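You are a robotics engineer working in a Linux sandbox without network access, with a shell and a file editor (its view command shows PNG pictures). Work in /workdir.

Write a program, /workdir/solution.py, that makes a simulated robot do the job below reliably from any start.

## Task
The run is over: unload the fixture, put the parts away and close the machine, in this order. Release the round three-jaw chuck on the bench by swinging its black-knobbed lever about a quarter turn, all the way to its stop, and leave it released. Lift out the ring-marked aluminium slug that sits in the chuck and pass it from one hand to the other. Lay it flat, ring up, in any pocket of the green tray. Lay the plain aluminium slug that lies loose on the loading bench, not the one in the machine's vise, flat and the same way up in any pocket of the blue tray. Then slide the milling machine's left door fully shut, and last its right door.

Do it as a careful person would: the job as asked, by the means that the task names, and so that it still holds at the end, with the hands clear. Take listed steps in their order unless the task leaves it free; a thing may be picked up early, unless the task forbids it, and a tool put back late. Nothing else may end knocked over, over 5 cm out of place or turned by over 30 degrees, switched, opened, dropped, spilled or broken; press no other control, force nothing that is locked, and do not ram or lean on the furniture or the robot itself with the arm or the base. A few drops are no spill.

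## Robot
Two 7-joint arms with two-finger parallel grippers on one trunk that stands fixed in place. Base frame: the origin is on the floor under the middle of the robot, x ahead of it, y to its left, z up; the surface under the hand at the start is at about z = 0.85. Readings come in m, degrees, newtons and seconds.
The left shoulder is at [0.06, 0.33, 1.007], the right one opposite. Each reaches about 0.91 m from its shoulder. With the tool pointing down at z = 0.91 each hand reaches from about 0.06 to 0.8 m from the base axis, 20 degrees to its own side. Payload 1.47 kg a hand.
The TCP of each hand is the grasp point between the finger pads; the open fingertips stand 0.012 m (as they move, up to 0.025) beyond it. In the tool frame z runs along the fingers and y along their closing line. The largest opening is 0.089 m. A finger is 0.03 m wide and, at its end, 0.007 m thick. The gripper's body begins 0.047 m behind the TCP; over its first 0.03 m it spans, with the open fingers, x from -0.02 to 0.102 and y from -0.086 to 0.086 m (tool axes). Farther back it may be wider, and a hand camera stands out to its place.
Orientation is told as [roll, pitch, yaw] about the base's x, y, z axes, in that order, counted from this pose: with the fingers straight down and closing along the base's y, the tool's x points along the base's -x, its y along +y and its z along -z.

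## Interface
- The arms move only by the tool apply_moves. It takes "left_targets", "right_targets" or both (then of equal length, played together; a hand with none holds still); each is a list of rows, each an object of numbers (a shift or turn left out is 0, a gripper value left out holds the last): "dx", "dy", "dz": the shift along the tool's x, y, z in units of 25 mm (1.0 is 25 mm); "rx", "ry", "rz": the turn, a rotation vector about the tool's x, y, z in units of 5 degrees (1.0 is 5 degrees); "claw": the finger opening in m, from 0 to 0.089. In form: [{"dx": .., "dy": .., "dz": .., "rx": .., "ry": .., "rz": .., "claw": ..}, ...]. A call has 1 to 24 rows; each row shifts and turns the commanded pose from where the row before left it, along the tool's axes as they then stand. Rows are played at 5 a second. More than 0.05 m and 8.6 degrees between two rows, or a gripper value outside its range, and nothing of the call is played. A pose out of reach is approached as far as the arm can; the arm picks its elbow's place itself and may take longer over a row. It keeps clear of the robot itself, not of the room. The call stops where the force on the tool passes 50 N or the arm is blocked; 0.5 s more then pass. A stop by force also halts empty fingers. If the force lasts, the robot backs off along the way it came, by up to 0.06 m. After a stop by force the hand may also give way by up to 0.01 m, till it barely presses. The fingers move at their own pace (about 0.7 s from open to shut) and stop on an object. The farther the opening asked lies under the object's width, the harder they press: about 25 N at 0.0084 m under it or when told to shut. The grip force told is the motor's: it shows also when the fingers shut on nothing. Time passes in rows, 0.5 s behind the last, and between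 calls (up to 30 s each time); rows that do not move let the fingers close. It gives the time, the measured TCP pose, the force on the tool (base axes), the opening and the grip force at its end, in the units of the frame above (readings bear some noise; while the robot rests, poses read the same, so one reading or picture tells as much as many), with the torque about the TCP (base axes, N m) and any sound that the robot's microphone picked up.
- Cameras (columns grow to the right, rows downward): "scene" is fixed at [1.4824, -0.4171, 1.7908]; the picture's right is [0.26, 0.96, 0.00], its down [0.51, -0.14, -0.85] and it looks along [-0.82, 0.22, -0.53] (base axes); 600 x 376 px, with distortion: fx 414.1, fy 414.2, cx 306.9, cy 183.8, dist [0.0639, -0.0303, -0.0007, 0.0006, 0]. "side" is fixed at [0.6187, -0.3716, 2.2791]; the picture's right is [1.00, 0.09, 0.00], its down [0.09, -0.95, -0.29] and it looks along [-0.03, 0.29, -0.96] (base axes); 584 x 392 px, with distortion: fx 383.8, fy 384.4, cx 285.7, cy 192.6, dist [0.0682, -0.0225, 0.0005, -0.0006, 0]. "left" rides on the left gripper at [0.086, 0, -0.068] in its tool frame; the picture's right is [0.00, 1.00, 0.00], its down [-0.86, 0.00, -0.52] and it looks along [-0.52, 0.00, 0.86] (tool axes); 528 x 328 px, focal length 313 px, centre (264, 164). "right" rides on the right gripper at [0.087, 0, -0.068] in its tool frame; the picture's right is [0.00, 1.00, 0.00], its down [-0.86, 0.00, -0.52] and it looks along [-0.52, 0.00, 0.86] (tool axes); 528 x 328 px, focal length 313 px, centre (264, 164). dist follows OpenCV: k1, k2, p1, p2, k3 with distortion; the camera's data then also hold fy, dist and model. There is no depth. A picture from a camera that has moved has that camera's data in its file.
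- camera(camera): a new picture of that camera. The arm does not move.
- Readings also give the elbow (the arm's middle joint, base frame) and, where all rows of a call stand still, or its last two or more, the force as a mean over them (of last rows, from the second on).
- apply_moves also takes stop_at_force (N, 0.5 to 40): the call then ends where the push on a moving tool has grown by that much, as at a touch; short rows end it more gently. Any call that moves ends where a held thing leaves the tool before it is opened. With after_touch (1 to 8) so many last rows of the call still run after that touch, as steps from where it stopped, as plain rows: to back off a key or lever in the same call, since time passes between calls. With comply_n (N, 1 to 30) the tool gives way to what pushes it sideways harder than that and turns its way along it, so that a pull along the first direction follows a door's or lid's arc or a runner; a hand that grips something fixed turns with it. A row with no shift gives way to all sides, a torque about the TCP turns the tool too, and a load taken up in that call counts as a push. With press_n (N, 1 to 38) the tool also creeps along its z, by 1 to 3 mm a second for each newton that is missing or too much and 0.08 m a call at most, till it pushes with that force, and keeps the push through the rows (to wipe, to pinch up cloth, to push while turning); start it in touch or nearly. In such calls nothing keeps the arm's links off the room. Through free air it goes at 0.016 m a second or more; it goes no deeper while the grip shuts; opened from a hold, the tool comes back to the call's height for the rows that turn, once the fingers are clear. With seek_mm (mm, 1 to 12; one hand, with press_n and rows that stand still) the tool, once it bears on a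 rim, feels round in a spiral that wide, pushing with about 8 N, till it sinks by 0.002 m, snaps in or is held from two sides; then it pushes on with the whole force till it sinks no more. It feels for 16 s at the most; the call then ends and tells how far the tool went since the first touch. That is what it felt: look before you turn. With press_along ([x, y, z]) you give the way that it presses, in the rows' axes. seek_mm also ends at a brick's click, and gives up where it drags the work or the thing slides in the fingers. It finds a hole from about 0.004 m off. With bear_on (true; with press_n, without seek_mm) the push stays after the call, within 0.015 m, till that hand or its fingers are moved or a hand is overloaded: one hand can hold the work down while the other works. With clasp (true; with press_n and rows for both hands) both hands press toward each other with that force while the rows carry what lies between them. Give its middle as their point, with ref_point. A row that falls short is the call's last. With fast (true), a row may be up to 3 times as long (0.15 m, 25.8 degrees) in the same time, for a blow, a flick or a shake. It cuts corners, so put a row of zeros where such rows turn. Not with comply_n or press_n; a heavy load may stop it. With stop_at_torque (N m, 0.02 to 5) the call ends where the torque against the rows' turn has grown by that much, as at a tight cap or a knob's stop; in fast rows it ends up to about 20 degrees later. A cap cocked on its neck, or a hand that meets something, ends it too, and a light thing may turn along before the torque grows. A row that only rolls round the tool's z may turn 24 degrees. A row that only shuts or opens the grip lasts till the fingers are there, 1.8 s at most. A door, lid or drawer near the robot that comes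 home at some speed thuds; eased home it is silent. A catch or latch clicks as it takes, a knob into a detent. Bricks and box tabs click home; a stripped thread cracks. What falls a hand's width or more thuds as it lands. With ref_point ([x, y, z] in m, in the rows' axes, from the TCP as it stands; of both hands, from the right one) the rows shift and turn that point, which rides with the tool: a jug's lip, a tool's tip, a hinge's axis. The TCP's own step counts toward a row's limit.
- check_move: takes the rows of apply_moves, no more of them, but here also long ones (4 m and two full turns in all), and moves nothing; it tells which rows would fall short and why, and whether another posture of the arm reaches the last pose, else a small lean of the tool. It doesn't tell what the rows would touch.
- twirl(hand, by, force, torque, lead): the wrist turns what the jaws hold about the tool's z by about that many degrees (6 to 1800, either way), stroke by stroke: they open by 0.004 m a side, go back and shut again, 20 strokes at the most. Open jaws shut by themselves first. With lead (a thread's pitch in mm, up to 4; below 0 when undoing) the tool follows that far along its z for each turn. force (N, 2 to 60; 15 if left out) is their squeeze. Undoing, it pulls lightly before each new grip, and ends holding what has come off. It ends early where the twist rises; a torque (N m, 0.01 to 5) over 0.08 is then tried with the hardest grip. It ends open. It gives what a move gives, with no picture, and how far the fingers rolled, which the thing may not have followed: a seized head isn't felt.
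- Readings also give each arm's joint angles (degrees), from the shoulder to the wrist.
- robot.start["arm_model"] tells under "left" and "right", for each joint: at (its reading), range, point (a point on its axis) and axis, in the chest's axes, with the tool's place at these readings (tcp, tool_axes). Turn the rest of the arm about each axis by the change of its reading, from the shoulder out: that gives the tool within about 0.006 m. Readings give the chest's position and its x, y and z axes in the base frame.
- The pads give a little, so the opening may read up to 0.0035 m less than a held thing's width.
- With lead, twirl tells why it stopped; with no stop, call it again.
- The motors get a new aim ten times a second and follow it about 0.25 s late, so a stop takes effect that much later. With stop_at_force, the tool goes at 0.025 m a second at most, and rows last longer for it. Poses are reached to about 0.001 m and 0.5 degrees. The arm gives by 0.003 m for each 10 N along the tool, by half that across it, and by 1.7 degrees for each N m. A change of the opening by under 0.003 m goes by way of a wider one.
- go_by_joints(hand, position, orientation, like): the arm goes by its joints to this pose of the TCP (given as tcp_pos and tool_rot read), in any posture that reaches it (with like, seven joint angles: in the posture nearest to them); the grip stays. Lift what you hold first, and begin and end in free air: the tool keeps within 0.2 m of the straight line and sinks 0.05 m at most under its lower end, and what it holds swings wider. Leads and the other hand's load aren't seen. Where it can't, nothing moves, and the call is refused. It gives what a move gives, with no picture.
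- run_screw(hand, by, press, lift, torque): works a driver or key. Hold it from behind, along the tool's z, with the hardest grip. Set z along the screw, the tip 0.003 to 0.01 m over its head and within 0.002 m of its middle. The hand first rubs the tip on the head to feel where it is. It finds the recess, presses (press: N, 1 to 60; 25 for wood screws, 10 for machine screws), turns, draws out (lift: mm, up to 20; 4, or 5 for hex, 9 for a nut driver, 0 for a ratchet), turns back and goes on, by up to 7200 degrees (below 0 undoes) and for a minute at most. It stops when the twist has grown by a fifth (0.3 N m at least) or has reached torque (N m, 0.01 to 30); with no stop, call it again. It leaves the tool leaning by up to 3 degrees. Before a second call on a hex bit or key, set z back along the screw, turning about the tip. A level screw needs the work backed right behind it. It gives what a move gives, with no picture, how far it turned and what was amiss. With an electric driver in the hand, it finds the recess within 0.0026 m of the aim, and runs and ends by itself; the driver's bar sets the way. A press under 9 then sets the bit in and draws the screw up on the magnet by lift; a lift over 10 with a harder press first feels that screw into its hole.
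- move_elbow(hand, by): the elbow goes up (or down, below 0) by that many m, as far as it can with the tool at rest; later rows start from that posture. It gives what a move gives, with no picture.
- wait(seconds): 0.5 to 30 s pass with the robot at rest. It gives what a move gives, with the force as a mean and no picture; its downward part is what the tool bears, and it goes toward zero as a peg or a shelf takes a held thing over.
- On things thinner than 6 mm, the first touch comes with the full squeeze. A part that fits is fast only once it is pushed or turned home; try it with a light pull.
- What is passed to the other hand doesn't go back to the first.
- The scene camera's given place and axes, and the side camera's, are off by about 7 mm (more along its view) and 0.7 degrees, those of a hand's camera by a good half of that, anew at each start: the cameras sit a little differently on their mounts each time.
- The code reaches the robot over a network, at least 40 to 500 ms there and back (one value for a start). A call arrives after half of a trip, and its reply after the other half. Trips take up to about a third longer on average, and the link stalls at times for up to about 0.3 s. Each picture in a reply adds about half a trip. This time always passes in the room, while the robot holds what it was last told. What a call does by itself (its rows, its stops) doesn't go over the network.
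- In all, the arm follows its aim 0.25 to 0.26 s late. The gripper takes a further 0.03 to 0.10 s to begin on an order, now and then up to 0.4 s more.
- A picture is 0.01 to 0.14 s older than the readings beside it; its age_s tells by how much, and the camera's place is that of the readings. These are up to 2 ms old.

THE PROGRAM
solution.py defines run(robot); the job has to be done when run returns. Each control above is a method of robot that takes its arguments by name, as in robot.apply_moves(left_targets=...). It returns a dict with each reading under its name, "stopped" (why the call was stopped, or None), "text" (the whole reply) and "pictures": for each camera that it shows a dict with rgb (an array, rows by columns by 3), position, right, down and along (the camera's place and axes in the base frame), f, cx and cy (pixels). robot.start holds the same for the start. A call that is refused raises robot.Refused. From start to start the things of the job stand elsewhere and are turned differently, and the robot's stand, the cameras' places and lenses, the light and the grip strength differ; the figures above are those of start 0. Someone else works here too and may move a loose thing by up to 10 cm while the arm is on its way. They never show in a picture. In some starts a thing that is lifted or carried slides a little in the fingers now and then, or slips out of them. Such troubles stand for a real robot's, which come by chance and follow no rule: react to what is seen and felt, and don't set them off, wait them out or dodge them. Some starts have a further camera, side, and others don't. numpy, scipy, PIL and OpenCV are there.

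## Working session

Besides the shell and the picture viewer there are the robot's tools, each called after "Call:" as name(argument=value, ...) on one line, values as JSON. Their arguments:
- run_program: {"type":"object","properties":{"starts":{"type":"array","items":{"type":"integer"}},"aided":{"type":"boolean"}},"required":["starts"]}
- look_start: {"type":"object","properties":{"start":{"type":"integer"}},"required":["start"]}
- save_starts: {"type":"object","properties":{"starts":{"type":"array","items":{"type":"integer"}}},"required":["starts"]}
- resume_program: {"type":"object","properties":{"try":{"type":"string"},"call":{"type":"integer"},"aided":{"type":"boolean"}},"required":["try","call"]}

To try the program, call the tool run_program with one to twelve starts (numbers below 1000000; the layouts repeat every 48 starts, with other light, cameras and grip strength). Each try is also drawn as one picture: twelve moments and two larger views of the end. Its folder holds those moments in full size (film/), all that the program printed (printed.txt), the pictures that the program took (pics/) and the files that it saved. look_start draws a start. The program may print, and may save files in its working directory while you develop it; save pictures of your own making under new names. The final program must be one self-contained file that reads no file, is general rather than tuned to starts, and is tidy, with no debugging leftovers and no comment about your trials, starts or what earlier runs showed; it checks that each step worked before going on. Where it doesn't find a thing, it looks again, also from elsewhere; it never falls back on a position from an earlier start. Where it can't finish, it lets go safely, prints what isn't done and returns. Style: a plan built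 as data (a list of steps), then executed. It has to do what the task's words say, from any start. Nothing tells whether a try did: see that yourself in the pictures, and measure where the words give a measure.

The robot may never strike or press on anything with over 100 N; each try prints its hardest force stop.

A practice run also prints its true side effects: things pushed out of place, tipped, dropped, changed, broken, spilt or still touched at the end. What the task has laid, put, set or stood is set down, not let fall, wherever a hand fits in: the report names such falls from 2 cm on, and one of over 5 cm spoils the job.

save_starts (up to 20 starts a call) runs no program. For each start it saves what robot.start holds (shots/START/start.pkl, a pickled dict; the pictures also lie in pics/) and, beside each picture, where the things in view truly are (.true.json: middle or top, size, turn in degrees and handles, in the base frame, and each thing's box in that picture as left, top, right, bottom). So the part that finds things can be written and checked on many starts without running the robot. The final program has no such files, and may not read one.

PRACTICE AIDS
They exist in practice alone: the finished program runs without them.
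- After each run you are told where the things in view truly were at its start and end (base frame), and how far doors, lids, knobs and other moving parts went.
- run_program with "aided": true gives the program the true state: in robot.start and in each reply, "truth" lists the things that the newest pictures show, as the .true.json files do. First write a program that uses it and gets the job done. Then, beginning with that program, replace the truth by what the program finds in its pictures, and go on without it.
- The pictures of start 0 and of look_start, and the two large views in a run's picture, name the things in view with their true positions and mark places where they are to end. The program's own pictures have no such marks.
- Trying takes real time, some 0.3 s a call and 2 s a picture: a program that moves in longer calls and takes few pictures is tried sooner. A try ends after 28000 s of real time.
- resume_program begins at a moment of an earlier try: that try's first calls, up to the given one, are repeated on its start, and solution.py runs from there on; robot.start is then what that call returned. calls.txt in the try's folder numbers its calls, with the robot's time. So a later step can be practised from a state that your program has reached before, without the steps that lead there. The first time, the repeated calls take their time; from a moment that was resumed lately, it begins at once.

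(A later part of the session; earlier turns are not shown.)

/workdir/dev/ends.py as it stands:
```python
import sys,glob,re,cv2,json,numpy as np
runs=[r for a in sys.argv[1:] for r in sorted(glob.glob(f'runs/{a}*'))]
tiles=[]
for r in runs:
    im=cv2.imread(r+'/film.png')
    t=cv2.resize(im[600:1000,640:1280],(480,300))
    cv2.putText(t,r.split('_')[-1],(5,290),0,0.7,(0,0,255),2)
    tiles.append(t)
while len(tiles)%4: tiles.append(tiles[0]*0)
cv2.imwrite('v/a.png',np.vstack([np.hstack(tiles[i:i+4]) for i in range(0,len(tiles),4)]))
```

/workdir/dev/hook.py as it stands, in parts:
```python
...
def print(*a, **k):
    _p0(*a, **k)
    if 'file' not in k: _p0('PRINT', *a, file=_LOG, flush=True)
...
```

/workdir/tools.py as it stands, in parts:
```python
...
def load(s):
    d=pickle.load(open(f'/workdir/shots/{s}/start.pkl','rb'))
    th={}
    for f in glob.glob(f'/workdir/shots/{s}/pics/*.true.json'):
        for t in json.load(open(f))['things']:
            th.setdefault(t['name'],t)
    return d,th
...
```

View /workdir/v/a.png

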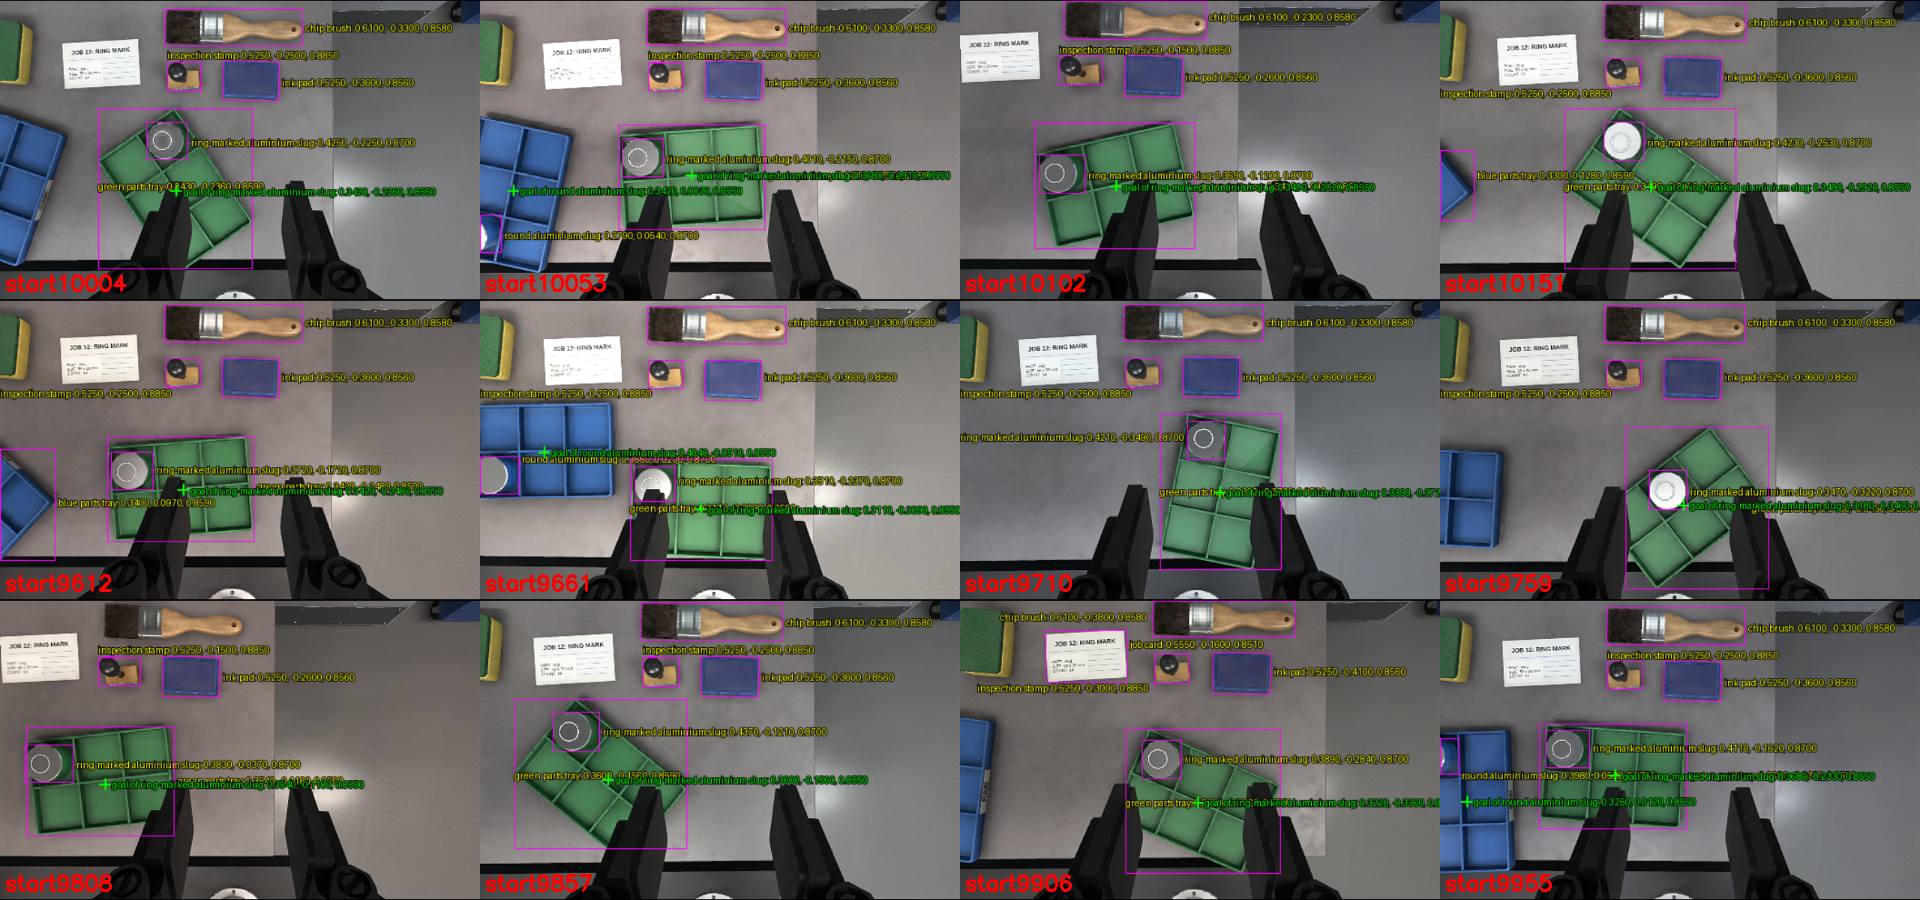

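Call:
run_program(starts=[14424,14473,14522,14571,14620,14669,14718,14767,14817,14868,14917,14966])

```text
start 14424: the program ran to its end; ended at 430 s after 203 calls; force stops 0; side effects: none; picture: runs/029_start14424/film.png
truly, at the start (base frame, m): chuck lever middle [0.539, 0.301, 0.896], turned to 90.3 degrees (shut 0.0, open 100.0); ring-marked aluminium slug middle [0.64, 0.36, 0.918], turned -90.0 degrees; done tray top [0.336, -0.177, 0.855], turned -163.0 degrees; round aluminium slug middle [0.503, 0.488, 0.865], turned 147.0 degrees; raw tray top [0.444, 0.28, 0.855], turned -172.0 degrees; left sliding door middle [0.969, 0.541, 1.372], slid to 0.353 (shut 0.0, open 0.353); right sliding door middle [0.969, -0.577, 1.372], slid to 0.353 (shut 0.0, open 0.353)
truly, at the end (base frame, m): chuck lever middle [0.582, 0.461, 0.896], turned to -0.0 degrees (shut 0.0, open 100.0); ring-marked aluminium slug middle [0.397, -0.118, 0.87], turned -96.0 degrees; done tray top [0.336, -0.177, 0.855], turned -163.0 degrees; round aluminium slug middle [0.514, 0.326, 0.87], turned 128.0 degrees; raw tray top [0.444, 0.28, 0.855], turned -172.0 degrees; left sliding door middle [0.969, 0.188, 1.372], slid to -0.0 (shut 0.0, open 0.353); right sliding door middle [0.969, -0.224, 1.372], slid to 0.0 (shut 0.0, open 0.353); blue parts tray middle [0.444, 0.28, 0.859], turned -172.0 degrees; inspection stamp middle [0.525, -0.25, 0.885], turned -85.0 degrees; right chuck jaw middle [0.614, 0.315, 0.911], slid to -0.0 (shut 0.0, open 0.01); ink pad middle [0.525, -0.36, 0.856], turned -93.0 degrees; left chuck jaw middle [0.614, 0.405, 0.911], slid to -0.0 (shut 0.0, open 0.01); green parts tray middle [0.336, -0.177, 0.859], turned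 -163.0 degrees; chip brush middle [0.61, -0.33, 0.858], turned 88.0 degrees; oilstone middle [0.555, 0.15, 0.862], turned -15.0 degrees; rear chuck jaw middle [0.692, 0.36, 0.911], slid to -0.0 (shut 0.0, open 0.01)
truly, parts that move: chuck lever turns from 0 (shut) to 100 (open) degrees: 90.3 at the start, -0 to 90.3 on the way, -0 at the end; left sliding door slides from 0 (shut) to 353 (open) mm: 353 at the start, -0 to 353 on the way, -0 at the end; right sliding door slides from 0 (shut) to 353 (open) mm: 353 at the start, -0 to 353 on the way, 0 at the end; right chuck jaw slides from 0 (shut) to 10 (open) mm: 7.9 at the start, -0 to 7.9 on the way, -0 at the end; left chuck jaw slides from 0 (shut) to 10 (open) mm: 7.9 at the start, -0 to 7.9 on the way, -0 at the end; rear chuck jaw slides from 0 (shut) to 10 (open) mm: 7.9 at the start, -0 to 7.9 on the way, -0 at the end; gauge plunger knob slides from 0 (shut) to 15 (open) mm: -0 at the start, -0 to -0 on the way, -0 at the end; tool drawer slides from 0 (shut) to 380 (open) mm: 0 at the start, 0 to 0 on the way, 0 at the end
Trying again: the ring-marked slug left the right hand.
The job is done.

start 14473: the program ran to its end; ended at 407 s after 202 calls; force stops 0; side effects: none; picture: runs/029_start14473/film.png
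truly, at the start (base frame, m): chuck lever middle [0.539, 0.301, 0.896], turned to 90.3 degrees (shut 0.0, open 100.0); ring-marked aluminium slug middle [0.64, 0.36, 0.918], turned -90.0 degrees; done tray top [0.341, -0.224, 0.855], turned -64.0 degrees; round aluminium slug middle [0.548, 0.25, 0.865], turned 168.0 degrees; raw tray top [0.344, 0.194, 0.855], turned -178.0 degrees; left sliding door middle [0.969, 0.541, 1.372], slid to 0.353 (shut 0.0, open 0.353); right sliding door middle [0.969, -0.577, 1.372], slid to 0.353 (shut 0.0, open 0.353)
truly, at the end (base frame, m): chuck lever middle [0.582, 0.461, 0.896], turned to -0.0 degrees (shut 0.0, open 100.0); ring-marked aluminium slug middle [0.375, -0.209, 0.87], turned -75.0 degrees; done tray top [0.341, -0.224, 0.855], turned -64.0 degrees; round aluminium slug middle [0.417, 0.235, 0.87], turned 133.0 degrees; raw tray top [0.344, 0.194, 0.855], turned -178.0 degrees; left sliding door middle [0.969, 0.188, 1.372], slid to 0.0 (shut 0.0, open 0.353); right sliding door middle [0.969, -0.224, 1.372], slid to 0.0 (shut 0.0, open 0.353); green parts tray middle [0.341, -0.224, 0.859], turned -64.0 degrees; inspection stamp middle [0.525, -0.25, 0.885], turned -85.0 degrees; blue parts tray middle [0.344, 0.194, 0.859], turned -178.0 degrees; right chuck jaw middle [0.614, 0.315, 0.911], slid to -0.0 (shut 0.0, open 0.01); ink pad middle [0.525, -0.36, 0.856], turned -93.0 degrees; left chuck jaw middle [0.614, 0.405, 0.911], slid to -0.0 (shut 0.0, open 0.01); chip brush middle [0.61, -0.33, 0.858], turned 88.0 degrees; oilstone middle [0.555, 0.15, 0.862], turned -15.0 degrees; rear chuck jaw middle [0.692, 0.36, 0.911], slid to -0.0 (shut 0.0, open 0.01)
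truly, parts that move: chuck lever turns from 0 (shut) to 100 (open) degrees: 90.3 at the start, -0 to 90.3 on the way, -0 at the end; left sliding door slides from 0 (shut) to 353 (open) mm: 353 at the start, -0 to 353 on the way, 0 at the end; right sliding door slides from 0 (shut) to 353 (open) mm: 353 at the start, -0 to 353 on the way, 0 at the end; right chuck jaw slides from 0 (shut) to 10 (open) mm: 7.9 at the start, -0 to 7.9 on the way, -0 at the end; left chuck jaw slides from 0 (shut) to 10 (open) mm: 7.9 at the start, -0 to 7.9 on the way, -0 at the end; rear chuck jaw slides from 0 (shut) to 10 (open) mm: 7.9 at the start, -0 to 7.9 on the way, -0 at the end; gauge plunger knob slides from 0 (shut) to 15 (open) mm: -0 at the start, -0 to -0 on the way, -0 at the end; air valve lever turns from 0 (shut) to 90 (open) degrees: 90 at the start, 90 to 90 on the way, 90 at the end
Trying again: the plain slug left the left hand.
The job is done.

start 14522: the program ran to its end; ended at 375 s after 189 calls; force stops 0; side effects: none; picture: runs/029_start14522/film.png
truly, at the start (base frame, m): chuck lever middle [0.539, 0.301, 0.896], turned to 90.3 degrees (shut 0.0, open 100.0); ring-marked aluminium slug middle [0.64, 0.36, 0.918], turned -90.0 degrees; done tray top [0.378, -0.275, 0.855], turned -95.0 degrees; round aluminium slug middle [0.272, 0.512, 0.865], turned 41.0 degrees; raw tray top [0.29, 0.082, 0.855], turned -97.0 degrees; left sliding door middle [0.969, 0.541, 1.372], slid to 0.353 (shut 0.0, open 0.353); right sliding door middle [0.969, -0.577, 1.372], slid to 0.353 (shut 0.0, open 0.353)
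truly, at the end (base frame, m): chuck lever middle [0.582, 0.461, 0.896], turned to -0.0 degrees (shut 0.0, open 100.0); ring-marked aluminium slug middle [0.421, -0.204, 0.87], turned -87.0 degrees; done tray top [0.378, -0.275, 0.855], turned -95.0 degrees; round aluminium slug middle [0.263, 0.16, 0.87], turned -50.0 degrees; raw tray top [0.29, 0.082, 0.855], turned -97.0 degrees; left sliding door middle [0.969, 0.188, 1.372], slid to -0.0 (shut 0.0, open 0.353); right sliding door middle [0.969, -0.224, 1.372], slid to 0.0 (shut 0.0, open 0.353); green parts tray middle [0.378, -0.275, 0.859], turned -95.0 degrees; inspection stamp middle [0.525, -0.25, 0.885], turned -85.0 degrees; right chuck jaw middle [0.614, 0.315, 0.911], slid to -0.0 (shut 0.0, open 0.01); ink pad middle [0.525, -0.36, 0.856], turned -93.0 degrees; left chuck jaw middle [0.614, 0.405, 0.911], slid to -0.0 (shut 0.0, open 0.01); chip brush middle [0.61, -0.33, 0.858], turned 88.0 degrees; oilstone middle [0.555, 0.15, 0.862], turned -15.0 degrees; rear chuck jaw middle [0.692, 0.36, 0.911], slid to -0.0 (shut 0.0, open 0.01)
truly, parts that move: chuck lever turns from 0 (shut) to 100 (open) degrees: 90.3 at the start, -0 to 90.3 on the way, -0 at the end; left sliding door slides from 0 (shut) to 353 (open) mm: 353 at the start, -0 to 353 on the way, -0 at the end; right sliding door slides from 0 (shut) to 353 (open) mm: 353 at the start, -0 to 353 on the way, 0 at the end; right chuck jaw slides from 0 (shut) to 10 (open) mm: 7.9 at the start, -0 to 7.9 on the way, -0 at the end; left chuck jaw slides from 0 (shut) to 10 (open) mm: 7.9 at the start, -0 to 7.9 on the way, -0 at the end; rear chuck jaw slides from 0 (shut) to 10 (open) mm: 7.9 at the start, -0 to 7.9 on the way, -0 at the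 end; gauge plunger knob slides from 0 (shut) to 15 (open) mm: -0 at the start, -0 to -0 on the way, -0 at the end; tool drawer slides from 0 (shut) to 380 (open) mm: 0 at the start, 0 to 0 on the way, 0 at the end
The job is done.

start 14571: the program ran to its end; ended at 355 s after 187 calls; force stops 0; side effects: none; picture: runs/029_start14571/film.png
truly, at the start (base frame, m): chuck lever middle [0.539, 0.301, 0.896], turned to 90.3 degrees (shut 0.0, open 100.0); ring-marked aluminium slug middle [0.64, 0.36, 0.918], turned -90.0 degrees; done tray top [0.354, -0.29, 0.855], turned 7.0 degrees; round aluminium slug middle [0.436, 0.124, 0.865], turned -71.0 degrees; raw tray top [0.285, 0.122, 0.855], turned -88.0 degrees; left sliding door middle [0.969, 0.541, 1.372], slid to 0.353 (shut 0.0, open 0.353); right sliding door middle [0.969, -0.576, 1.372], slid to 0.353 (shut 0.0, open 0.353)
truly, at the end (base frame, m): chuck lever middle [0.582, 0.461, 0.896], turned to -0.0 degrees (shut 0.0, open 100.0); ring-marked aluminium slug middle [0.423, -0.244, 0.87], turned -94.0 degrees; done tray top [0.354, -0.29, 0.855], turned 7.0 degrees; round aluminium slug middle [0.323, 0.124, 0.87], turned -80.0 degrees; raw tray top [0.285, 0.122, 0.855], turned -88.0 degrees; left sliding door middle [0.969, 0.188, 1.372], slid to -0.0 (shut 0.0, open 0.353); right sliding door middle [0.969, -0.223, 1.372], slid to 0.0 (shut 0.0, open 0.353); green parts tray middle [0.354, -0.29, 0.859], turned 7.0 degrees; inspection stamp middle [0.525, -0.25, 0.885], turned -85.0 degrees; right chuck jaw middle [0.614, 0.315, 0.911], slid to -0.0 (shut 0.0, open 0.01); ink pad middle [0.525, -0.36, 0.856], turned -93.0 degrees; left chuck jaw middle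 [0.614, 0.405, 0.911], slid to -0.0 (shut 0.0, open 0.01); blue parts tray middle [0.285, 0.122, 0.859], turned -88.0 degrees; chip brush middle [0.61, -0.33, 0.858], turned 88.0 degrees; oilstone middle [0.555, 0.15, 0.862], turned -15.0 degrees; rear chuck jaw middle [0.692, 0.36, 0.911], slid to -0.0 (shut 0.0, open 0.01)
truly, parts that move: chuck lever turns from 0 (shut) to 100 (open) degrees: 90.3 at the start, -0 to 90.3 on the way, -0 at the end; left sliding door slides from 0 (shut) to 353 (open) mm: 353 at the start, -0 to 353 on the way, -0 at the end; right sliding door slides from 0 (shut) to 353 (open) mm: 353 at the start, -0 to 353 on the way, 0 at the end; right chuck jaw slides from 0 (shut) to 10 (open) mm: 7.9 at the start, -0 to 7.9 on the way, -0 at the end; left chuck jaw slides from 0 (shut) to 10 (open) mm: 7.9 at the start, -0 to 7.9 on the way, -0 at the end; rear chuck jaw slides from 0 (shut) to 10 (open) mm: 7.9 at the start, -0 to 7.9 on the way, -0 at the end; gauge plunger knob slides from 0 (shut) to 15 (open) mm: -0 at the start, -0 to -0 on the way, -0 at the end; air valve lever turns from 0 (shut) to 90 (open) degrees: 90 at the start, 90 to 90 on the way, 90 at the end
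The job is done.

start 14620: the program ran to its end; ended at 449 s after 223 calls; force stops 0; side effects: none; picture: runs/029_start14620/film.png
truly, at the start (base frame, m): chuck lever middle [0.539, 0.301, 0.896], turned to 90.3 degrees (shut 0.0, open 100.0); ring-marked aluminium slug middle [0.64, 0.36, 0.918], turned -90.0 degrees; done tray top [0.298, -0.397, 0.855], turned -79.0 degrees; round aluminium slug middle [0.312, 0.444, 0.865], turned 42.0 degrees; raw tray top [0.379, -0.033, 0.855], turned 97.0 degrees; left sliding door middle [0.969, 0.541, 1.372], slid to 0.353 (shut 0.0, open 0.353); right sliding door middle [0.969, -0.577, 1.372], slid to 0.353 (shut 0.0, open 0.353)
truly, at the end (base frame, m): chuck lever middle [0.582, 0.461, 0.896], turned to -0.0 degrees (shut 0.0, open 100.0); ring-marked aluminium slug middle [0.321, -0.316, 0.87], turned -115.0 degrees; done tray top [0.298, -0.397, 0.855], turned -79.0 degrees; round aluminium slug middle [0.334, 0.036, 0.87], turned -30.0 degrees; raw tray top [0.379, -0.033, 0.855], turned 97.0 degrees; left sliding door middle [0.969, 0.188, 1.372], slid to 0.0 (shut 0.0, open 0.353); right sliding door middle [0.969, -0.224, 1.372], slid to 0.0 (shut 0.0, open 0.353); green parts tray middle [0.298, -0.397, 0.859], turned -79.0 degrees; inspection stamp middle [0.525, -0.25, 0.885], turned -85.0 degrees; right chuck jaw middle [0.614, 0.315, 0.911], slid to -0.0 (shut 0.0, open 0.01); ink pad middle [0.525, -0.36, 0.856], turned -93.0 degrees; left chuck jaw middle [0.614, 0.405, 0.911], slid to -0.0 (shut 0.0, open 0.01); chip brush middle [0.61, -0.33, 0.858], turned 88.0 degrees; oilstone middle [0.555, 0.15, 0.862], turned -15.0 degrees; rear chuck jaw middle [0.692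, 0.36, 0.911], slid to -0.0 (shut 0.0, open 0.01)
truly, parts that move: chuck lever turns from 0 (shut) to 100 (open) degrees: 90.3 at the start, -0 to 90.3 on the way, -0 at the end; left sliding door slides from 0 (shut) to 353 (open) mm: 353 at the start, -0 to 353 on the way, 0 at the end; right sliding door slides from 0 (shut) to 353 (open) mm: 353 at the start, -0 to 353 on the way, 0 at the end; right chuck jaw slides from 0 (shut) to 10 (open) mm: 7.9 at the start, -0 to 7.9 on the way, -0 at the end; left chuck jaw slides from 0 (shut) to 10 (open) mm: 7.9 at the start, -0 to 7.9 on the way, -0 at the end; rear chuck jaw slides from 0 (shut) to 10 (open) mm: 7.9 at the start, -0 to 7.9 on the way, -0 at the end; gauge plunger knob slides from 0 (shut) to 15 (open) mm: -0 at the start, -0 to -0 on the way, -0 at the end; air valve lever turns from 0 (shut) to 90 (open) degrees: 90 at the start, 90 to 90 on the way, 90 at the end
Trying again: the plain slug left the left hand.
Trying again: the plain slug left the left hand.
The job is done.

start 14669: the program ran to its end; ended at 386 s after 186 calls; force stops 0; side effects: none; picture: runs/029_start14669/film.png
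truly, at the start (base frame, m): chuck lever middle [0.539, 0.301, 0.896], turned to 90.3 degrees (shut 0.0, open 100.0); ring-marked aluminium slug middle [0.64, 0.36, 0.918], turned -90.0 degrees; done tray top [0.372, -0.234, 0.855], turned 105.0 degrees; round aluminium slug middle [0.474, 0.291, 0.865], turned 80.0 degrees; raw tray top [0.341, 0.082, 0.855], turned -75.0 degrees; left sliding door middle [0.969, 0.541, 1.372], slid to 0.353 (shut 0.0, open 0.353); right sliding door middle [0.969, -0.576, 1.372], slid to 0.353 (shut 0.0, open 0.353)
truly, at the end (base frame, m): chuck lever middle [0.582, 0.461, 0.896], turned to -0.0 degrees (shut 0.0, open 100.0); ring-marked aluminium slug middle [0.393, -0.15, 0.87], turned -84.0 degrees; done tray top [0.372, -0.234, 0.855], turned 105.0 degrees; round aluminium slug middle [0.359, 0.164, 0.87], turned 56.0 degrees; raw tray top [0.341, 0.082, 0.855], turned -75.0 degrees; left sliding door middle [0.969, 0.188, 1.372], slid to 0.0 (shut 0.0, open 0.353); right sliding door middle [0.969, -0.223, 1.372], slid to -0.0 (shut 0.0, open 0.353); green parts tray middle [0.372, -0.234, 0.859], turned 105.0 degrees; inspection stamp middle [0.525, -0.25, 0.885], turned -85.0 degrees; right chuck jaw middle [0.614, 0.315, 0.911], slid to -0.0 (shut 0.0, open 0.01); ink pad middle [0.525, -0.36, 0.856], turned -93.0 degrees; left chuck jaw middle [0.614, 0.405, 0.911], slid to -0.0 (shut 0.0, open 0.01); chip brush middle [0.61, -0.33, 0.858], turned 88.0 degrees; oilstone middle [0.555, 0.15, 0.862], turned -15.0 degrees; rear chuck jaw middle [0.692, 0.36, 0.911], slid to -0.0 (shut 0.0, open 0.01); blue parts tray middle [0.341, 0.082, 0.859], turned -75.0 degrees
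truly, parts that move: chuck lever turns from 0 (shut) to 100 (open) degrees: 90.3 at the start, -0 to 90.3 on the way, -0 at the end; left sliding door slides from 0 (shut) to 353 (open) mm: 353 at the start, -0 to 353 on the way, 0 at the end; right sliding door slides from 0 (shut) to 353 (open) mm: 353 at the start, -0 to 353 on the way, -0 at the end; right chuck jaw slides from 0 (shut) to 10 (open) mm: 7.9 at the start, -0 to 7.9 on the way, -0 at the end; left chuck jaw slides from 0 (shut) to 10 (open) mm: 7.9 at the start, -0 to 7.9 on the way, -0 at the end; rear chuck jaw slides from 0 (shut) to 10 (open) mm: 7.9 at the start, -0 to 7.9 on the way, -0 at the end; gauge plunger knob slides from 0 (shut) to 15 (open) mm: -0 at the start, -0 to -0 on the way, -0 at the end; tool drawer slides from 0 (shut) to 380 (open) mm: 0 at the start, 0 to 0 on the way, 0 at the end
The job is done.

start 14718: the program ran to its end; ended at 528 s after 238 calls; force stops 0; side effects: none; picture: runs/029_start14718/film.png
truly, at the start (base frame, m): chuck lever middle [0.539, 0.301, 0.896], turned to 90.3 degrees (shut 0.0, open 100.0); ring-marked aluminium slug middle [0.64, 0.36, 0.918], turned -90.0 degrees; done tray top [0.381, -0.275, 0.855], turned -91.0 degrees; round aluminium slug middle [0.532, 0.488, 0.865], turned -161.0 degrees; raw tray top [0.375, 0.133, 0.855], turned 79.0 degrees; left sliding door middle [0.969, 0.541, 1.372], slid to 0.353 (shut 0.0, open 0.353); right sliding door middle [0.969, -0.577, 1.372], slid to 0.353 (shut 0.0, open 0.353)
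truly, at the end (base frame, m): chuck lever middle [0.582, 0.461, 0.896], turned to -0.0 degrees (shut 0.0, open 100.0); ring-marked aluminium slug middle [0.42, -0.202, 0.87], turned -86.0 degrees; done tray top [0.381, -0.275, 0.855], turned -91.0 degrees; round aluminium slug middle [0.425, 0.197, 0.87], turned 140.0 degrees; raw tray top [0.375, 0.133, 0.855], turned 79.0 degrees; left sliding door middle [0.969, 0.188, 1.372], slid to -0.0 (shut 0.0, open 0.353); right sliding door middle [0.969, -0.224, 1.372], slid to -0.0 (shut 0.0, open 0.353); green parts tray middle [0.381, -0.275, 0.859], turned -91.0 degrees; inspection stamp middle [0.525, -0.25, 0.885], turned -85.0 degrees; right chuck jaw middle [0.614, 0.315, 0.911], slid to -0.0 (shut 0.0, open 0.01); ink pad middle [0.525, -0.36, 0.856], turned -93.0 degrees; left chuck jaw middle [0.614, 0.405, 0.911], slid to -0.0 (shut 0.0, open 0.01); blue parts tray middle [0.375, 0.133, 0.859], turned 79.0 degrees; chip brush middle [0.61, -0.33, 0.858], turned 88.0 degrees; oilstone middle [0.555, 0.15, 0.862], turned -15.0 degrees; rear chuck jaw middle [0.692, 0.36, 0.911], slid to -0.0 (shut 0.0, open 0.01)
truly, parts that move: chuck lever turns from 0 (shut) to 100 (open) degrees: 90.3 at the start, -0 to 90.3 on the way, -0 at the end; left sliding door slides from 0 (shut) to 353 (open) mm: 353 at the start, -0 to 353 on the way, -0 at the end; right sliding door slides from 0 (shut) to 353 (open) mm: 353 at the start, -0 to 353 on the way, -0 at the end; right chuck jaw slides from 0 (shut) to 10 (open) mm: 7.9 at the start, -0 to 7.9 on the way, -0 at the end; left chuck jaw slides from 0 (shut) to 10 (open) mm: 7.9 at the start, -0 to 7.9 on the way, -0 at the end; rear chuck jaw slides from 0 (shut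) to 10 (open) mm: 7.9 at the start, -0 to 7.9 on the way, -0 at the end; gauge plunger knob slides from 0 (shut) to 15 (open) mm: -0 at the start, -0 to -0 on the way, -0 at the end; air valve lever turns from 0 (shut) to 90 (open) degrees: 90 at the start, 90 to 90 on the way, 90 at the end
Trying again: the plain slug left the left hand.
Trying again: the left hand did not get hold of the plain slug.
Trying again: the plain slug left the left hand.
The job is done.

start 14767: the program ran to its end; ended at 368 s after 188 calls; force stops 0; side effects: none; picture: runs/029_start14767/film.png
truly, at the start (base frame, m): chuck lever middle [0.539, 0.301, 0.896], turned to 90.3 degrees (shut 0.0, open 100.0); ring-marked aluminium slug middle [0.64, 0.36, 0.918], turned -90.0 degrees; done tray top [0.292, -0.375, 0.855], turned -94.0 degrees; round aluminium slug middle [0.509, 0.433, 0.865], turned 116.0 degrees; raw tray top [0.329, 0.288, 0.855], turned 116.0 degrees; left sliding door middle [0.969, 0.541, 1.372], slid to 0.353 (shut 0.0, open 0.353); right sliding door middle [0.969, -0.577, 1.372], slid to 0.353 (shut 0.0, open 0.353)
truly, at the end (base frame, m): chuck lever middle [0.582, 0.461, 0.896], turned to -0.0 degrees (shut 0.0, open 100.0); ring-marked aluminium slug middle [0.336, -0.302, 0.87], turned -95.0 degrees; done tray top [0.292, -0.375, 0.855], turned -94.0 degrees; round aluminium slug middle [0.331, 0.37, 0.87], turned 111.0 degrees; raw tray top [0.329, 0.288, 0.855], turned 116.0 degrees; left sliding door middle [0.969, 0.188, 1.372], slid to -0.0 (shut 0.0, open 0.353); right sliding door middle [0.969, -0.224, 1.372], slid to -0.0 (shut 0.0, open 0.353); blue parts tray middle [0.329, 0.288, 0.859], turned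 116.0 degrees; green parts tray middle [0.292, -0.375, 0.859], turned -94.0 degrees; inspection stamp middle [0.525, -0.25, 0.885], turned -85.0 degrees; right chuck jaw middle [0.614, 0.315, 0.911], slid to -0.0 (shut 0.0, open 0.01); ink pad middle [0.525, -0.36, 0.856], turned -93.0 degrees; left chuck jaw middle [0.614, 0.405, 0.911], slid to -0.0 (shut 0.0, open 0.01); chip brush middle [0.61, -0.33, 0.858], turned 88.0 degrees; oilstone middle [0.555, 0.15, 0.862], turned -15.0 degrees; rear chuck jaw middle [0.692, 0.36, 0.911], slid to -0.0 (shut 0.0, open 0.01)
truly, parts that move: chuck lever turns from 0 (shut) to 100 (open) degrees: 90.3 at the start, -0 to 90.3 on the way, -0 at the end; left sliding door slides from 0 (shut) to 353 (open) mm: 353 at the start, -0 to 353 on the way, -0 at the end; right sliding door slides from 0 (shut) to 353 (open) mm: 353 at the start, -0 to 353 on the way, -0 at the end; right chuck jaw slides from 0 (shut) to 10 (open) mm: 7.9 at the start, -0 to 7.9 on the way, -0 at the end; left chuck jaw slides from 0 (shut) to 10 (open) mm: 7.9 at the start, -0 to 7.9 on the way, -0 at the end; rear chuck jaw slides from 0 (shut) to 10 (open) mm: 7.9 at the start, -0 to 7.9 on the way, -0 at the end; gauge plunger knob slides from 0 (shut) to 15 (open) mm: -0 at the start, -0 to -0 on the way, -0 at the end; air valve lever turns from 0 (shut) to 90 (open) degrees: 90 at the start, 90 to 90 on the way, 90 at the end
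The job is done.

start 14817: the program ran to its end; ended at 372 s after 185 calls; force stops 0; side effects: none; picture: runs/029_start14817/film.png
truly, at the start (base frame, m): chuck lever middle [0.539, 0.401, 0.896], turned to 90.3 degrees (shut 0.0, open 100.0); ring-marked aluminium slug middle [0.64, 0.46, 0.918], turned -90.0 degrees; done tray top [0.336, -0.164, 0.855], turned -29.0 degrees; round aluminium slug middle [0.501, 0.598, 0.865], turned -60.0 degrees; raw tray top [0.342, 0.215, 0.855], turned 97.0 degrees; left sliding door middle [0.969, 0.641, 1.372], slid to 0.353 (shut 0.0, open 0.353); right sliding door middle [0.969, -0.476, 1.372], slid to 0.353 (shut 0.0, open 0.353); green parts tray middle [0.336, -0.164, 0.859], turned -29.0 degrees; ink pad middle [0.525, -0.26, 0.856], turned -93.0 degrees; inspection stamp middle [0.525, -0.15, 0.885], turned -85.0 degrees
truly, at the end (base frame, m): chuck lever middle [0.582, 0.561, 0.896], turned to -0.0 degrees (shut 0.0, open 100.0); ring-marked aluminium slug middle [0.29, -0.096, 0.87], turned -74.0 degrees; done tray top [0.336, -0.164, 0.855], turned -29.0 degrees; round aluminium slug middle [0.373, 0.292, 0.87], turned -98.0 degrees; raw tray top [0.342, 0.215, 0.855], turned 97.0 degrees; left sliding door middle [0.969, 0.288, 1.372], slid to -0.0 (shut 0.0, open 0.353); right sliding door middle [0.969, -0.123, 1.372], slid to 0.0 (shut 0.0, open 0.353); blue parts tray middle [0.342, 0.215, 0.859], turned 97.0 degrees; right chuck jaw middle [0.614, 0.415, 0.911], slid to -0.0 (shut 0.0, open 0.01); ink pad middle [0.525, -0.26, 0.856], turned -93.0 degrees; green parts tray middle [0.336, -0.164, 0.859], turned -29.0 degrees; oilstone middle [0.555, 0.25, 0.862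], turned -15.0 degrees; inspection stamp middle [0.525, -0.15, 0.885], turned -85.0 degrees; left chuck jaw middle [0.614, 0.505, 0.911], slid to -0.0 (shut 0.0, open 0.01)
truly, parts that move: chuck lever turns from 0 (shut) to 100 (open) degrees: 90.3 at the start, -0 to 90.3 on the way, -0 at the end; left sliding door slides from 0 (shut) to 353 (open) mm: 353 at the start, -0 to 353 on the way, -0 at the end; right sliding door slides from 0 (shut) to 353 (open) mm: 353 at the start, -0 to 353 on the way, 0 at the end; right chuck jaw slides from 0 (shut) to 10 (open) mm: 7.9 at the start, -0 to 7.9 on the way, -0 at the end; left chuck jaw slides from 0 (shut) to 10 (open) mm: 7.9 at the start, -0 to 7.9 on the way, -0 at the end; rear chuck jaw slides from 0 (shut) to 10 (open) mm: 7.9 at the start, -0 to 7.9 on the way, -0 at the end; gauge plunger knob slides from 0 (shut) to 15 (open) mm: -0 at the start, -0 to -0 on the way, -0 at the end; tool drawer slides from 0 (shut) to 380 (open) mm: 0 at the start, 0 to 0 on the way, 0 at the end
The job is done.

start 14868: the program ran to its end; ended at 448 s after 210 calls; force stops 0; side effects: none; picture: runs/029_start14868/film.png
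truly, at the start (base frame, m): chuck lever middle [0.539, 0.401, 0.896], turned to 90.3 degrees (shut 0.0, open 100.0); ring-marked aluminium slug middle [0.64, 0.46, 0.918], turned -90.0 degrees; done tray top [0.364, -0.231, 0.855], turned 77.0 degrees; round aluminium slug middle [0.296, 0.568, 0.865], turned -108.0 degrees; raw tray top [0.337, 0.129, 0.855], turned -42.0 degrees; left sliding door middle [0.969, 0.641, 1.372], slid to 0.353 (shut 0.0, open 0.353); right sliding door middle [0.969, -0.477, 1.372], slid to 0.353 (shut 0.0, open 0.353)
truly, at the end (base frame, m): chuck lever middle [0.582, 0.561, 0.896], turned to -0.0 degrees (shut 0.0, open 100.0); ring-marked aluminium slug middle [0.415, -0.164, 0.87], turned -87.0 degrees; done tray top [0.364, -0.231, 0.855], turned 77.0 degrees; round aluminium slug middle [0.307, 0.206, 0.87], turned -167.0 degrees; raw tray top [0.337, 0.129, 0.855], turned -42.0 degrees; left sliding door middle [0.969, 0.288, 1.372], slid to 0.0 (shut 0.0, open 0.353); right sliding door middle [0.969, -0.124, 1.372], slid to -0.0 (shut 0.0, open 0.353); green parts tray middle [0.364, -0.231, 0.859], turned 77.0 degrees; right chuck jaw middle [0.614, 0.415, 0.911], slid to -0.0 (shut 0.0, open 0.01); ink pad middle [0.525, -0.26, 0.856], turned -93.0 degrees; oilstone middle [0.555, 0.25, 0.862], turned -15.0 degrees; inspection stamp middle [0.525, -0.15, 0.885], turned -85.0 degrees; blue parts tray middle [0.337, 0.129, 0.859], turned -42.0 degrees; left chuck jaw middle [0.614, 0.505, 0.911], slid to -0.0 (shut 0.0, open 0.01); chip brush middle [0.61, -0.23, 0.858], turned 88.0 degrees
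truly, parts that move: chuck lever turns from 0 (shut) to 100 (open) degrees: 90.3 at the start, -0 to 90.3 on the way, -0 at the end; left sliding door slides from 0 (shut) to 353 (open) mm: 353 at the start, -0 to 353 on the way, 0 at the end; right sliding door slides from 0 (shut) to 353 (open) mm: 353 at the start, -0 to 353 on the way, -0 at the end; right chuck jaw slides from 0 (shut) to 10 (open) mm: 7.9 at the start, -0 to 7.9 on the way, -0 at the end; left chuck jaw slides from 0 (shut) to 10 (open) mm: 7.9 at the start, -0 to 7.9 on the way, -0 at the end; rear chuck jaw slides from 0 (shut) to 10 (open) mm: 7.9 at the start, -0 to 7.9 on the way, -0 at the end; gauge plunger knob slides from 0 (shut) to 15 (open) mm: -0 at the start, -0 to -0 on the way, -0 at the end; cycle start button slides from 0 (shut) to 4 (open) mm: -0 at the start, -0 to -0 on the way, -0 at the end
Trying again: the plain slug left the left hand.
The job is done.

start 14917: the program ran to its end; ended at 381 s after 189 calls; force stops 0; side effects: none; picture: runs/029_start14917/film.png
truly, at the start (base frame, m): chuck lever middle [0.539, 0.351, 0.896], turned to 90.3 degrees (shut 0.0, open 100.0); ring-marked aluminium slug middle [0.64, 0.41, 0.918], turned -90.0 degrees; done tray top [0.321, -0.295, 0.855], turned 19.0 degrees; round aluminium slug middle [0.469, 0.373, 0.865], turned 163.0 degrees; raw tray top [0.345, -0.024, 0.855], turned 176.0 degrees; left sliding door middle [0.969, 0.591, 1.372], slid to 0.353 (shut 0.0, open 0.353); right sliding door middle [0.969, -0.526, 1.372], slid to 0.353 (shut 0.0, open 0.353)
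truly, at the end (base frame, m): chuck lever middle [0.582, 0.511, 0.896], turned to -0.0 degrees (shut 0.0, open 100.0); ring-marked aluminium slug middle [0.381, -0.235, 0.87], turned -111.0 degrees; done tray top [0.321, -0.295, 0.855], turned 19.0 degrees; round aluminium slug middle [0.422, 0.006, 0.87], turned 115.0 degrees; raw tray top [0.345, -0.024, 0.855], turned 176.0 degrees; left sliding door middle [0.969, 0.238, 1.372], slid to -0.0 (shut 0.0, open 0.353); right sliding door middle [0.969, -0.173, 1.372], slid to 0.0 (shut 0.0, open 0.353); green parts tray middle [0.321, -0.295, 0.859], turned 19.0 degrees; right chuck jaw middle [0.614, 0.365, 0.911], slid to -0.0 (shut 0.0, open 0.01); ink pad middle [0.525, -0.31, 0.856], turned -93.0 degrees; inspection stamp middle [0.525, -0.2, 0.885], turned -85.0 degrees; left chuck jaw middle [0.614, 0.455, 0.911], slid to -0.0 (shut 0.0, open 0.01); oilstone middle [0.555, 0.2, 0.862], turned -15.0 degrees; chip brush middle [0.61, -0.28, 0.858], turned 88.0 degrees
truly, parts that move: chuck lever turns from 0 (shut) to 100 (open) degrees: 90.3 at the start, -0 to 90.3 on the way, -0 at the end; left sliding door slides from 0 (shut) to 353 (open) mm: 353 at the start, -0 to 353 on the way, -0 at the end; right sliding door slides from 0 (shut) to 353 (open) mm: 353 at the start, -0 to 353 on the way, 0 at the end; right chuck jaw slides from 0 (shut) to 10 (open) mm: 7.9 at the start, -0 to 7.9 on the way, -0 at the end; left chuck jaw slides from 0 (shut) to 10 (open) mm: 7.9 at the start, -0 to 7.9 on the way, -0 at the end; rear chuck jaw slides from 0 (shut) to 10 (open) mm: 7.9 at the start, -0 to 7.9 on the way, -0 at the end; gauge plunger knob slides from 0 (shut) to 15 (open) mm: -0 at the start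, -0 to -0 on the way, -0 at the end; cycle start button slides from 0 (shut) to 4 (open) mm: -0 at the start, -0 to -0 on the way, -0 at the end
The job is done.

start 14966: the program ran to its end; ended at 431 s after 194 calls; force stops 0; side effects: none; picture: runs/029_start14966/film.png
truly, at the start (base frame, m): chuck lever middle [0.539, 0.401, 0.896], turned to 90.3 degrees (shut 0.0, open 100.0); ring-marked aluminium slug middle [0.64, 0.46, 0.918], turned -90.0 degrees; done tray top [0.34, -0.216, 0.855], turned 103.0 degrees; round aluminium slug middle [0.385, 0.535, 0.865], turned 9.0 degrees; raw tray top [0.355, 0.06, 0.855], turned -7.0 degrees; left sliding door middle [0.969, 0.641, 1.372], slid to 0.353 (shut 0.0, open 0.353); right sliding door middle [0.969, -0.476, 1.372], slid to 0.353 (shut 0.0, open 0.353)
truly, at the end (base frame, m): chuck lever middle [0.582, 0.561, 0.896], turned to -0.0 degrees (shut 0.0, open 100.0); ring-marked aluminium slug middle [0.36, -0.138, 0.87], turned -78.0 degrees; done tray top [0.34, -0.216, 0.855], turned 103.0 degrees; round aluminium slug middle [0.359, 0.096, 0.87], turned -62.0 degrees; raw tray top [0.355, 0.06, 0.855], turned -7.0 degrees; left sliding door middle [0.969, 0.288, 1.372], slid to -0.0 (shut 0.0, open 0.353); right sliding door middle [0.969, -0.123, 1.372], slid to -0.0 (shut 0.0, open 0.353); green parts tray middle [0.34, -0.216, 0.859], turned 103.0 degrees; right chuck jaw middle [0.614, 0.415, 0.911], slid to -0.0 (shut 0.0, open 0.01); ink pad middle [0.525, -0.26, 0.856], turned -93.0 degrees; oilstone middle [0.555, 0.25, 0.862], turned -15.0 degrees; inspection stamp middle [0.525, -0.15, 0.885], turned -85.0 degrees; left chuck jaw middle [0.614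, 0.505, 0.911], slid to -0.0 (shut 0.0, open 0.01)
truly, parts that move: chuck lever turns from 0 (shut) to 100 (open) degrees: 90.3 at the start, -0 to 90.3 on the way, -0 at the end; left sliding door slides from 0 (shut) to 353 (open) mm: 353 at the start, -0 to 353 on the way, -0 at the end; right sliding door slides from 0 (shut) to 353 (open) mm: 353 at the start, -0 to 353 on the way, -0 at the end; right chuck jaw slides from 0 (shut) to 10 (open) mm: 7.9 at the start, -0 to 7.9 on the way, -0 at the end; left chuck jaw slides from 0 (shut) to 10 (open) mm: 7.9 at the start, -0 to 7.9 on the way, -0 at the end; rear chuck jaw slides from 0 (shut) to 10 (open) mm: 7.9 at the start, -0 to 7.9 on the way, -0 at the end; gauge plunger knob slides from 0 (shut) to 15 (open) mm: -0 at the start, -0 to -0 on the way, -0 at the end; air valve lever turns from 0 (shut) to 90 (open) degrees: 90 at the start, 90 to 90 on the way, 90 at the end
The job is done.
```

```bash
cd /workdir && cp solution.py v/final_solution.py && md5sum solution.py && python - <<'E'
import pickle,glob
for f in sorted(glob.glob('runs/0[12][01789]_*/data.pkl')):
    D=pickle.load(open(f,'rb'))
    t=sorted({(n[:5],round(d['known'][n].get('tilt',-1))) for d in D['data'] for n in d['known'] if 'aluminium slug' in n and d['known'][n].get('tilt',0)>120})
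    if t: print(f,t[:6])
E
for r in 029_start14473 029_start14620 029_start14718 029_start14868 024_start4800 025_start9759; do echo $r $(tail -1 runs/$r/calls.txt); done; python dev/ends.py 029
```

```text
4c698fcfef234095e2fb87252f9f32bc  solution.py
runs/017_start26/data.pkl [('ring-', 180)]
runs/017_start27/data.pkl [('ring-', 180)]
runs/017_start28/data.pkl [('ring-', 178), ('ring-', 180)]
runs/017_start38/data.pkl [('ring-', 180)]
runs/018_start28/data.pkl [('ring-', 180)]
runs/018_start38/data.pkl [('ring-', 180)]
runs/019_start27/data.pkl [('ring-', 180), ('round', 176), ('round', 179), ('round', 180)]
runs/019_start28/data.pkl [('ring-', 180), ('round', 179), ('round', 180)]
runs/019_start38/data.pkl [('ring-', 179), ('ring-', 180)]
runs/020_start29/data.pkl [('round', 180)]
runs/020_start30/data.pkl [('ring-', 163), ('ring-', 180), ('round', 179), ('round', 180)]
runs/020_start38/data.pkl [('ring-', 171), ('round', 180)]
runs/021_start29/data.pkl [('round', 180)]
029_start14473 202 407.2 s go_by_joints
029_start14620 223 449.0 s go_by_joints
029_start14718 238 527.7 s go_by_joints
029_start14868 210 447.6 s go_by_joints
024_start4800 212 506.7 s go_by_joints
025_start9759 227 505.9 s go_by_joints
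```

View /workdir/v/a.png

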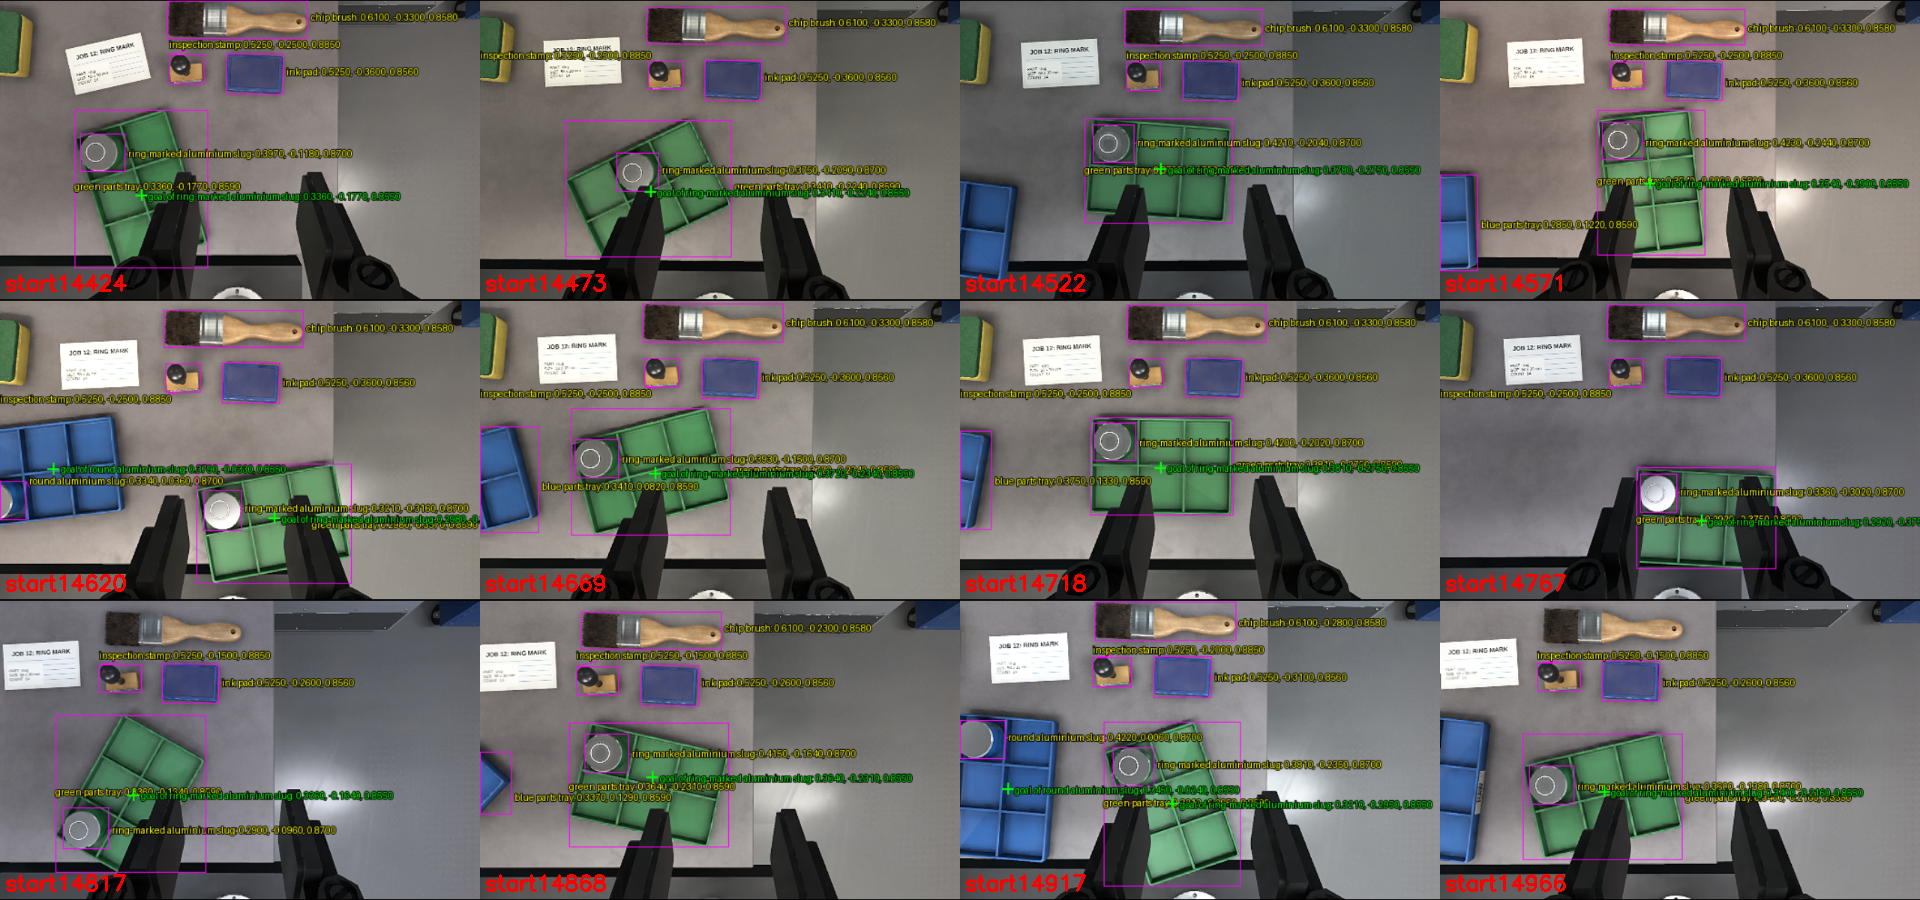

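```bash
cd /workdir && cat > solution.py <<'E'
def run(robot):
    seen = {}
    for name in ("scene", "left", "right"):
        truth = robot.camera(camera=name)["truth"]
        for thing in (truth["things"] if isinstance(truth, dict) else truth):
            if "aluminium slug" in thing["name"] or "card" in thing["name"]:
                seen[thing["name"]] = (thing.get("centre"), thing.get("yaw"), "tilt", thing.get("tilt"))
    print(seen)
E
grep -n truth dev/hook.py | head -5
```

```text
13:def _truth(r):
14:    t = r.get('truth') or []
31:    r = self.robot.camera(camera=self.side); t = _truth(r); _STATE['n'] = _STATE.get('n', 0) + 1
33:    _DATA.append(dict(tag=_who(), hand=self.side, shot=shot, truth=t, known=dict(_KNOWN), holding=self.holding))
39:    _j0(self, robot); _STATE['job'] = self; t = _truth(robot.start)
```

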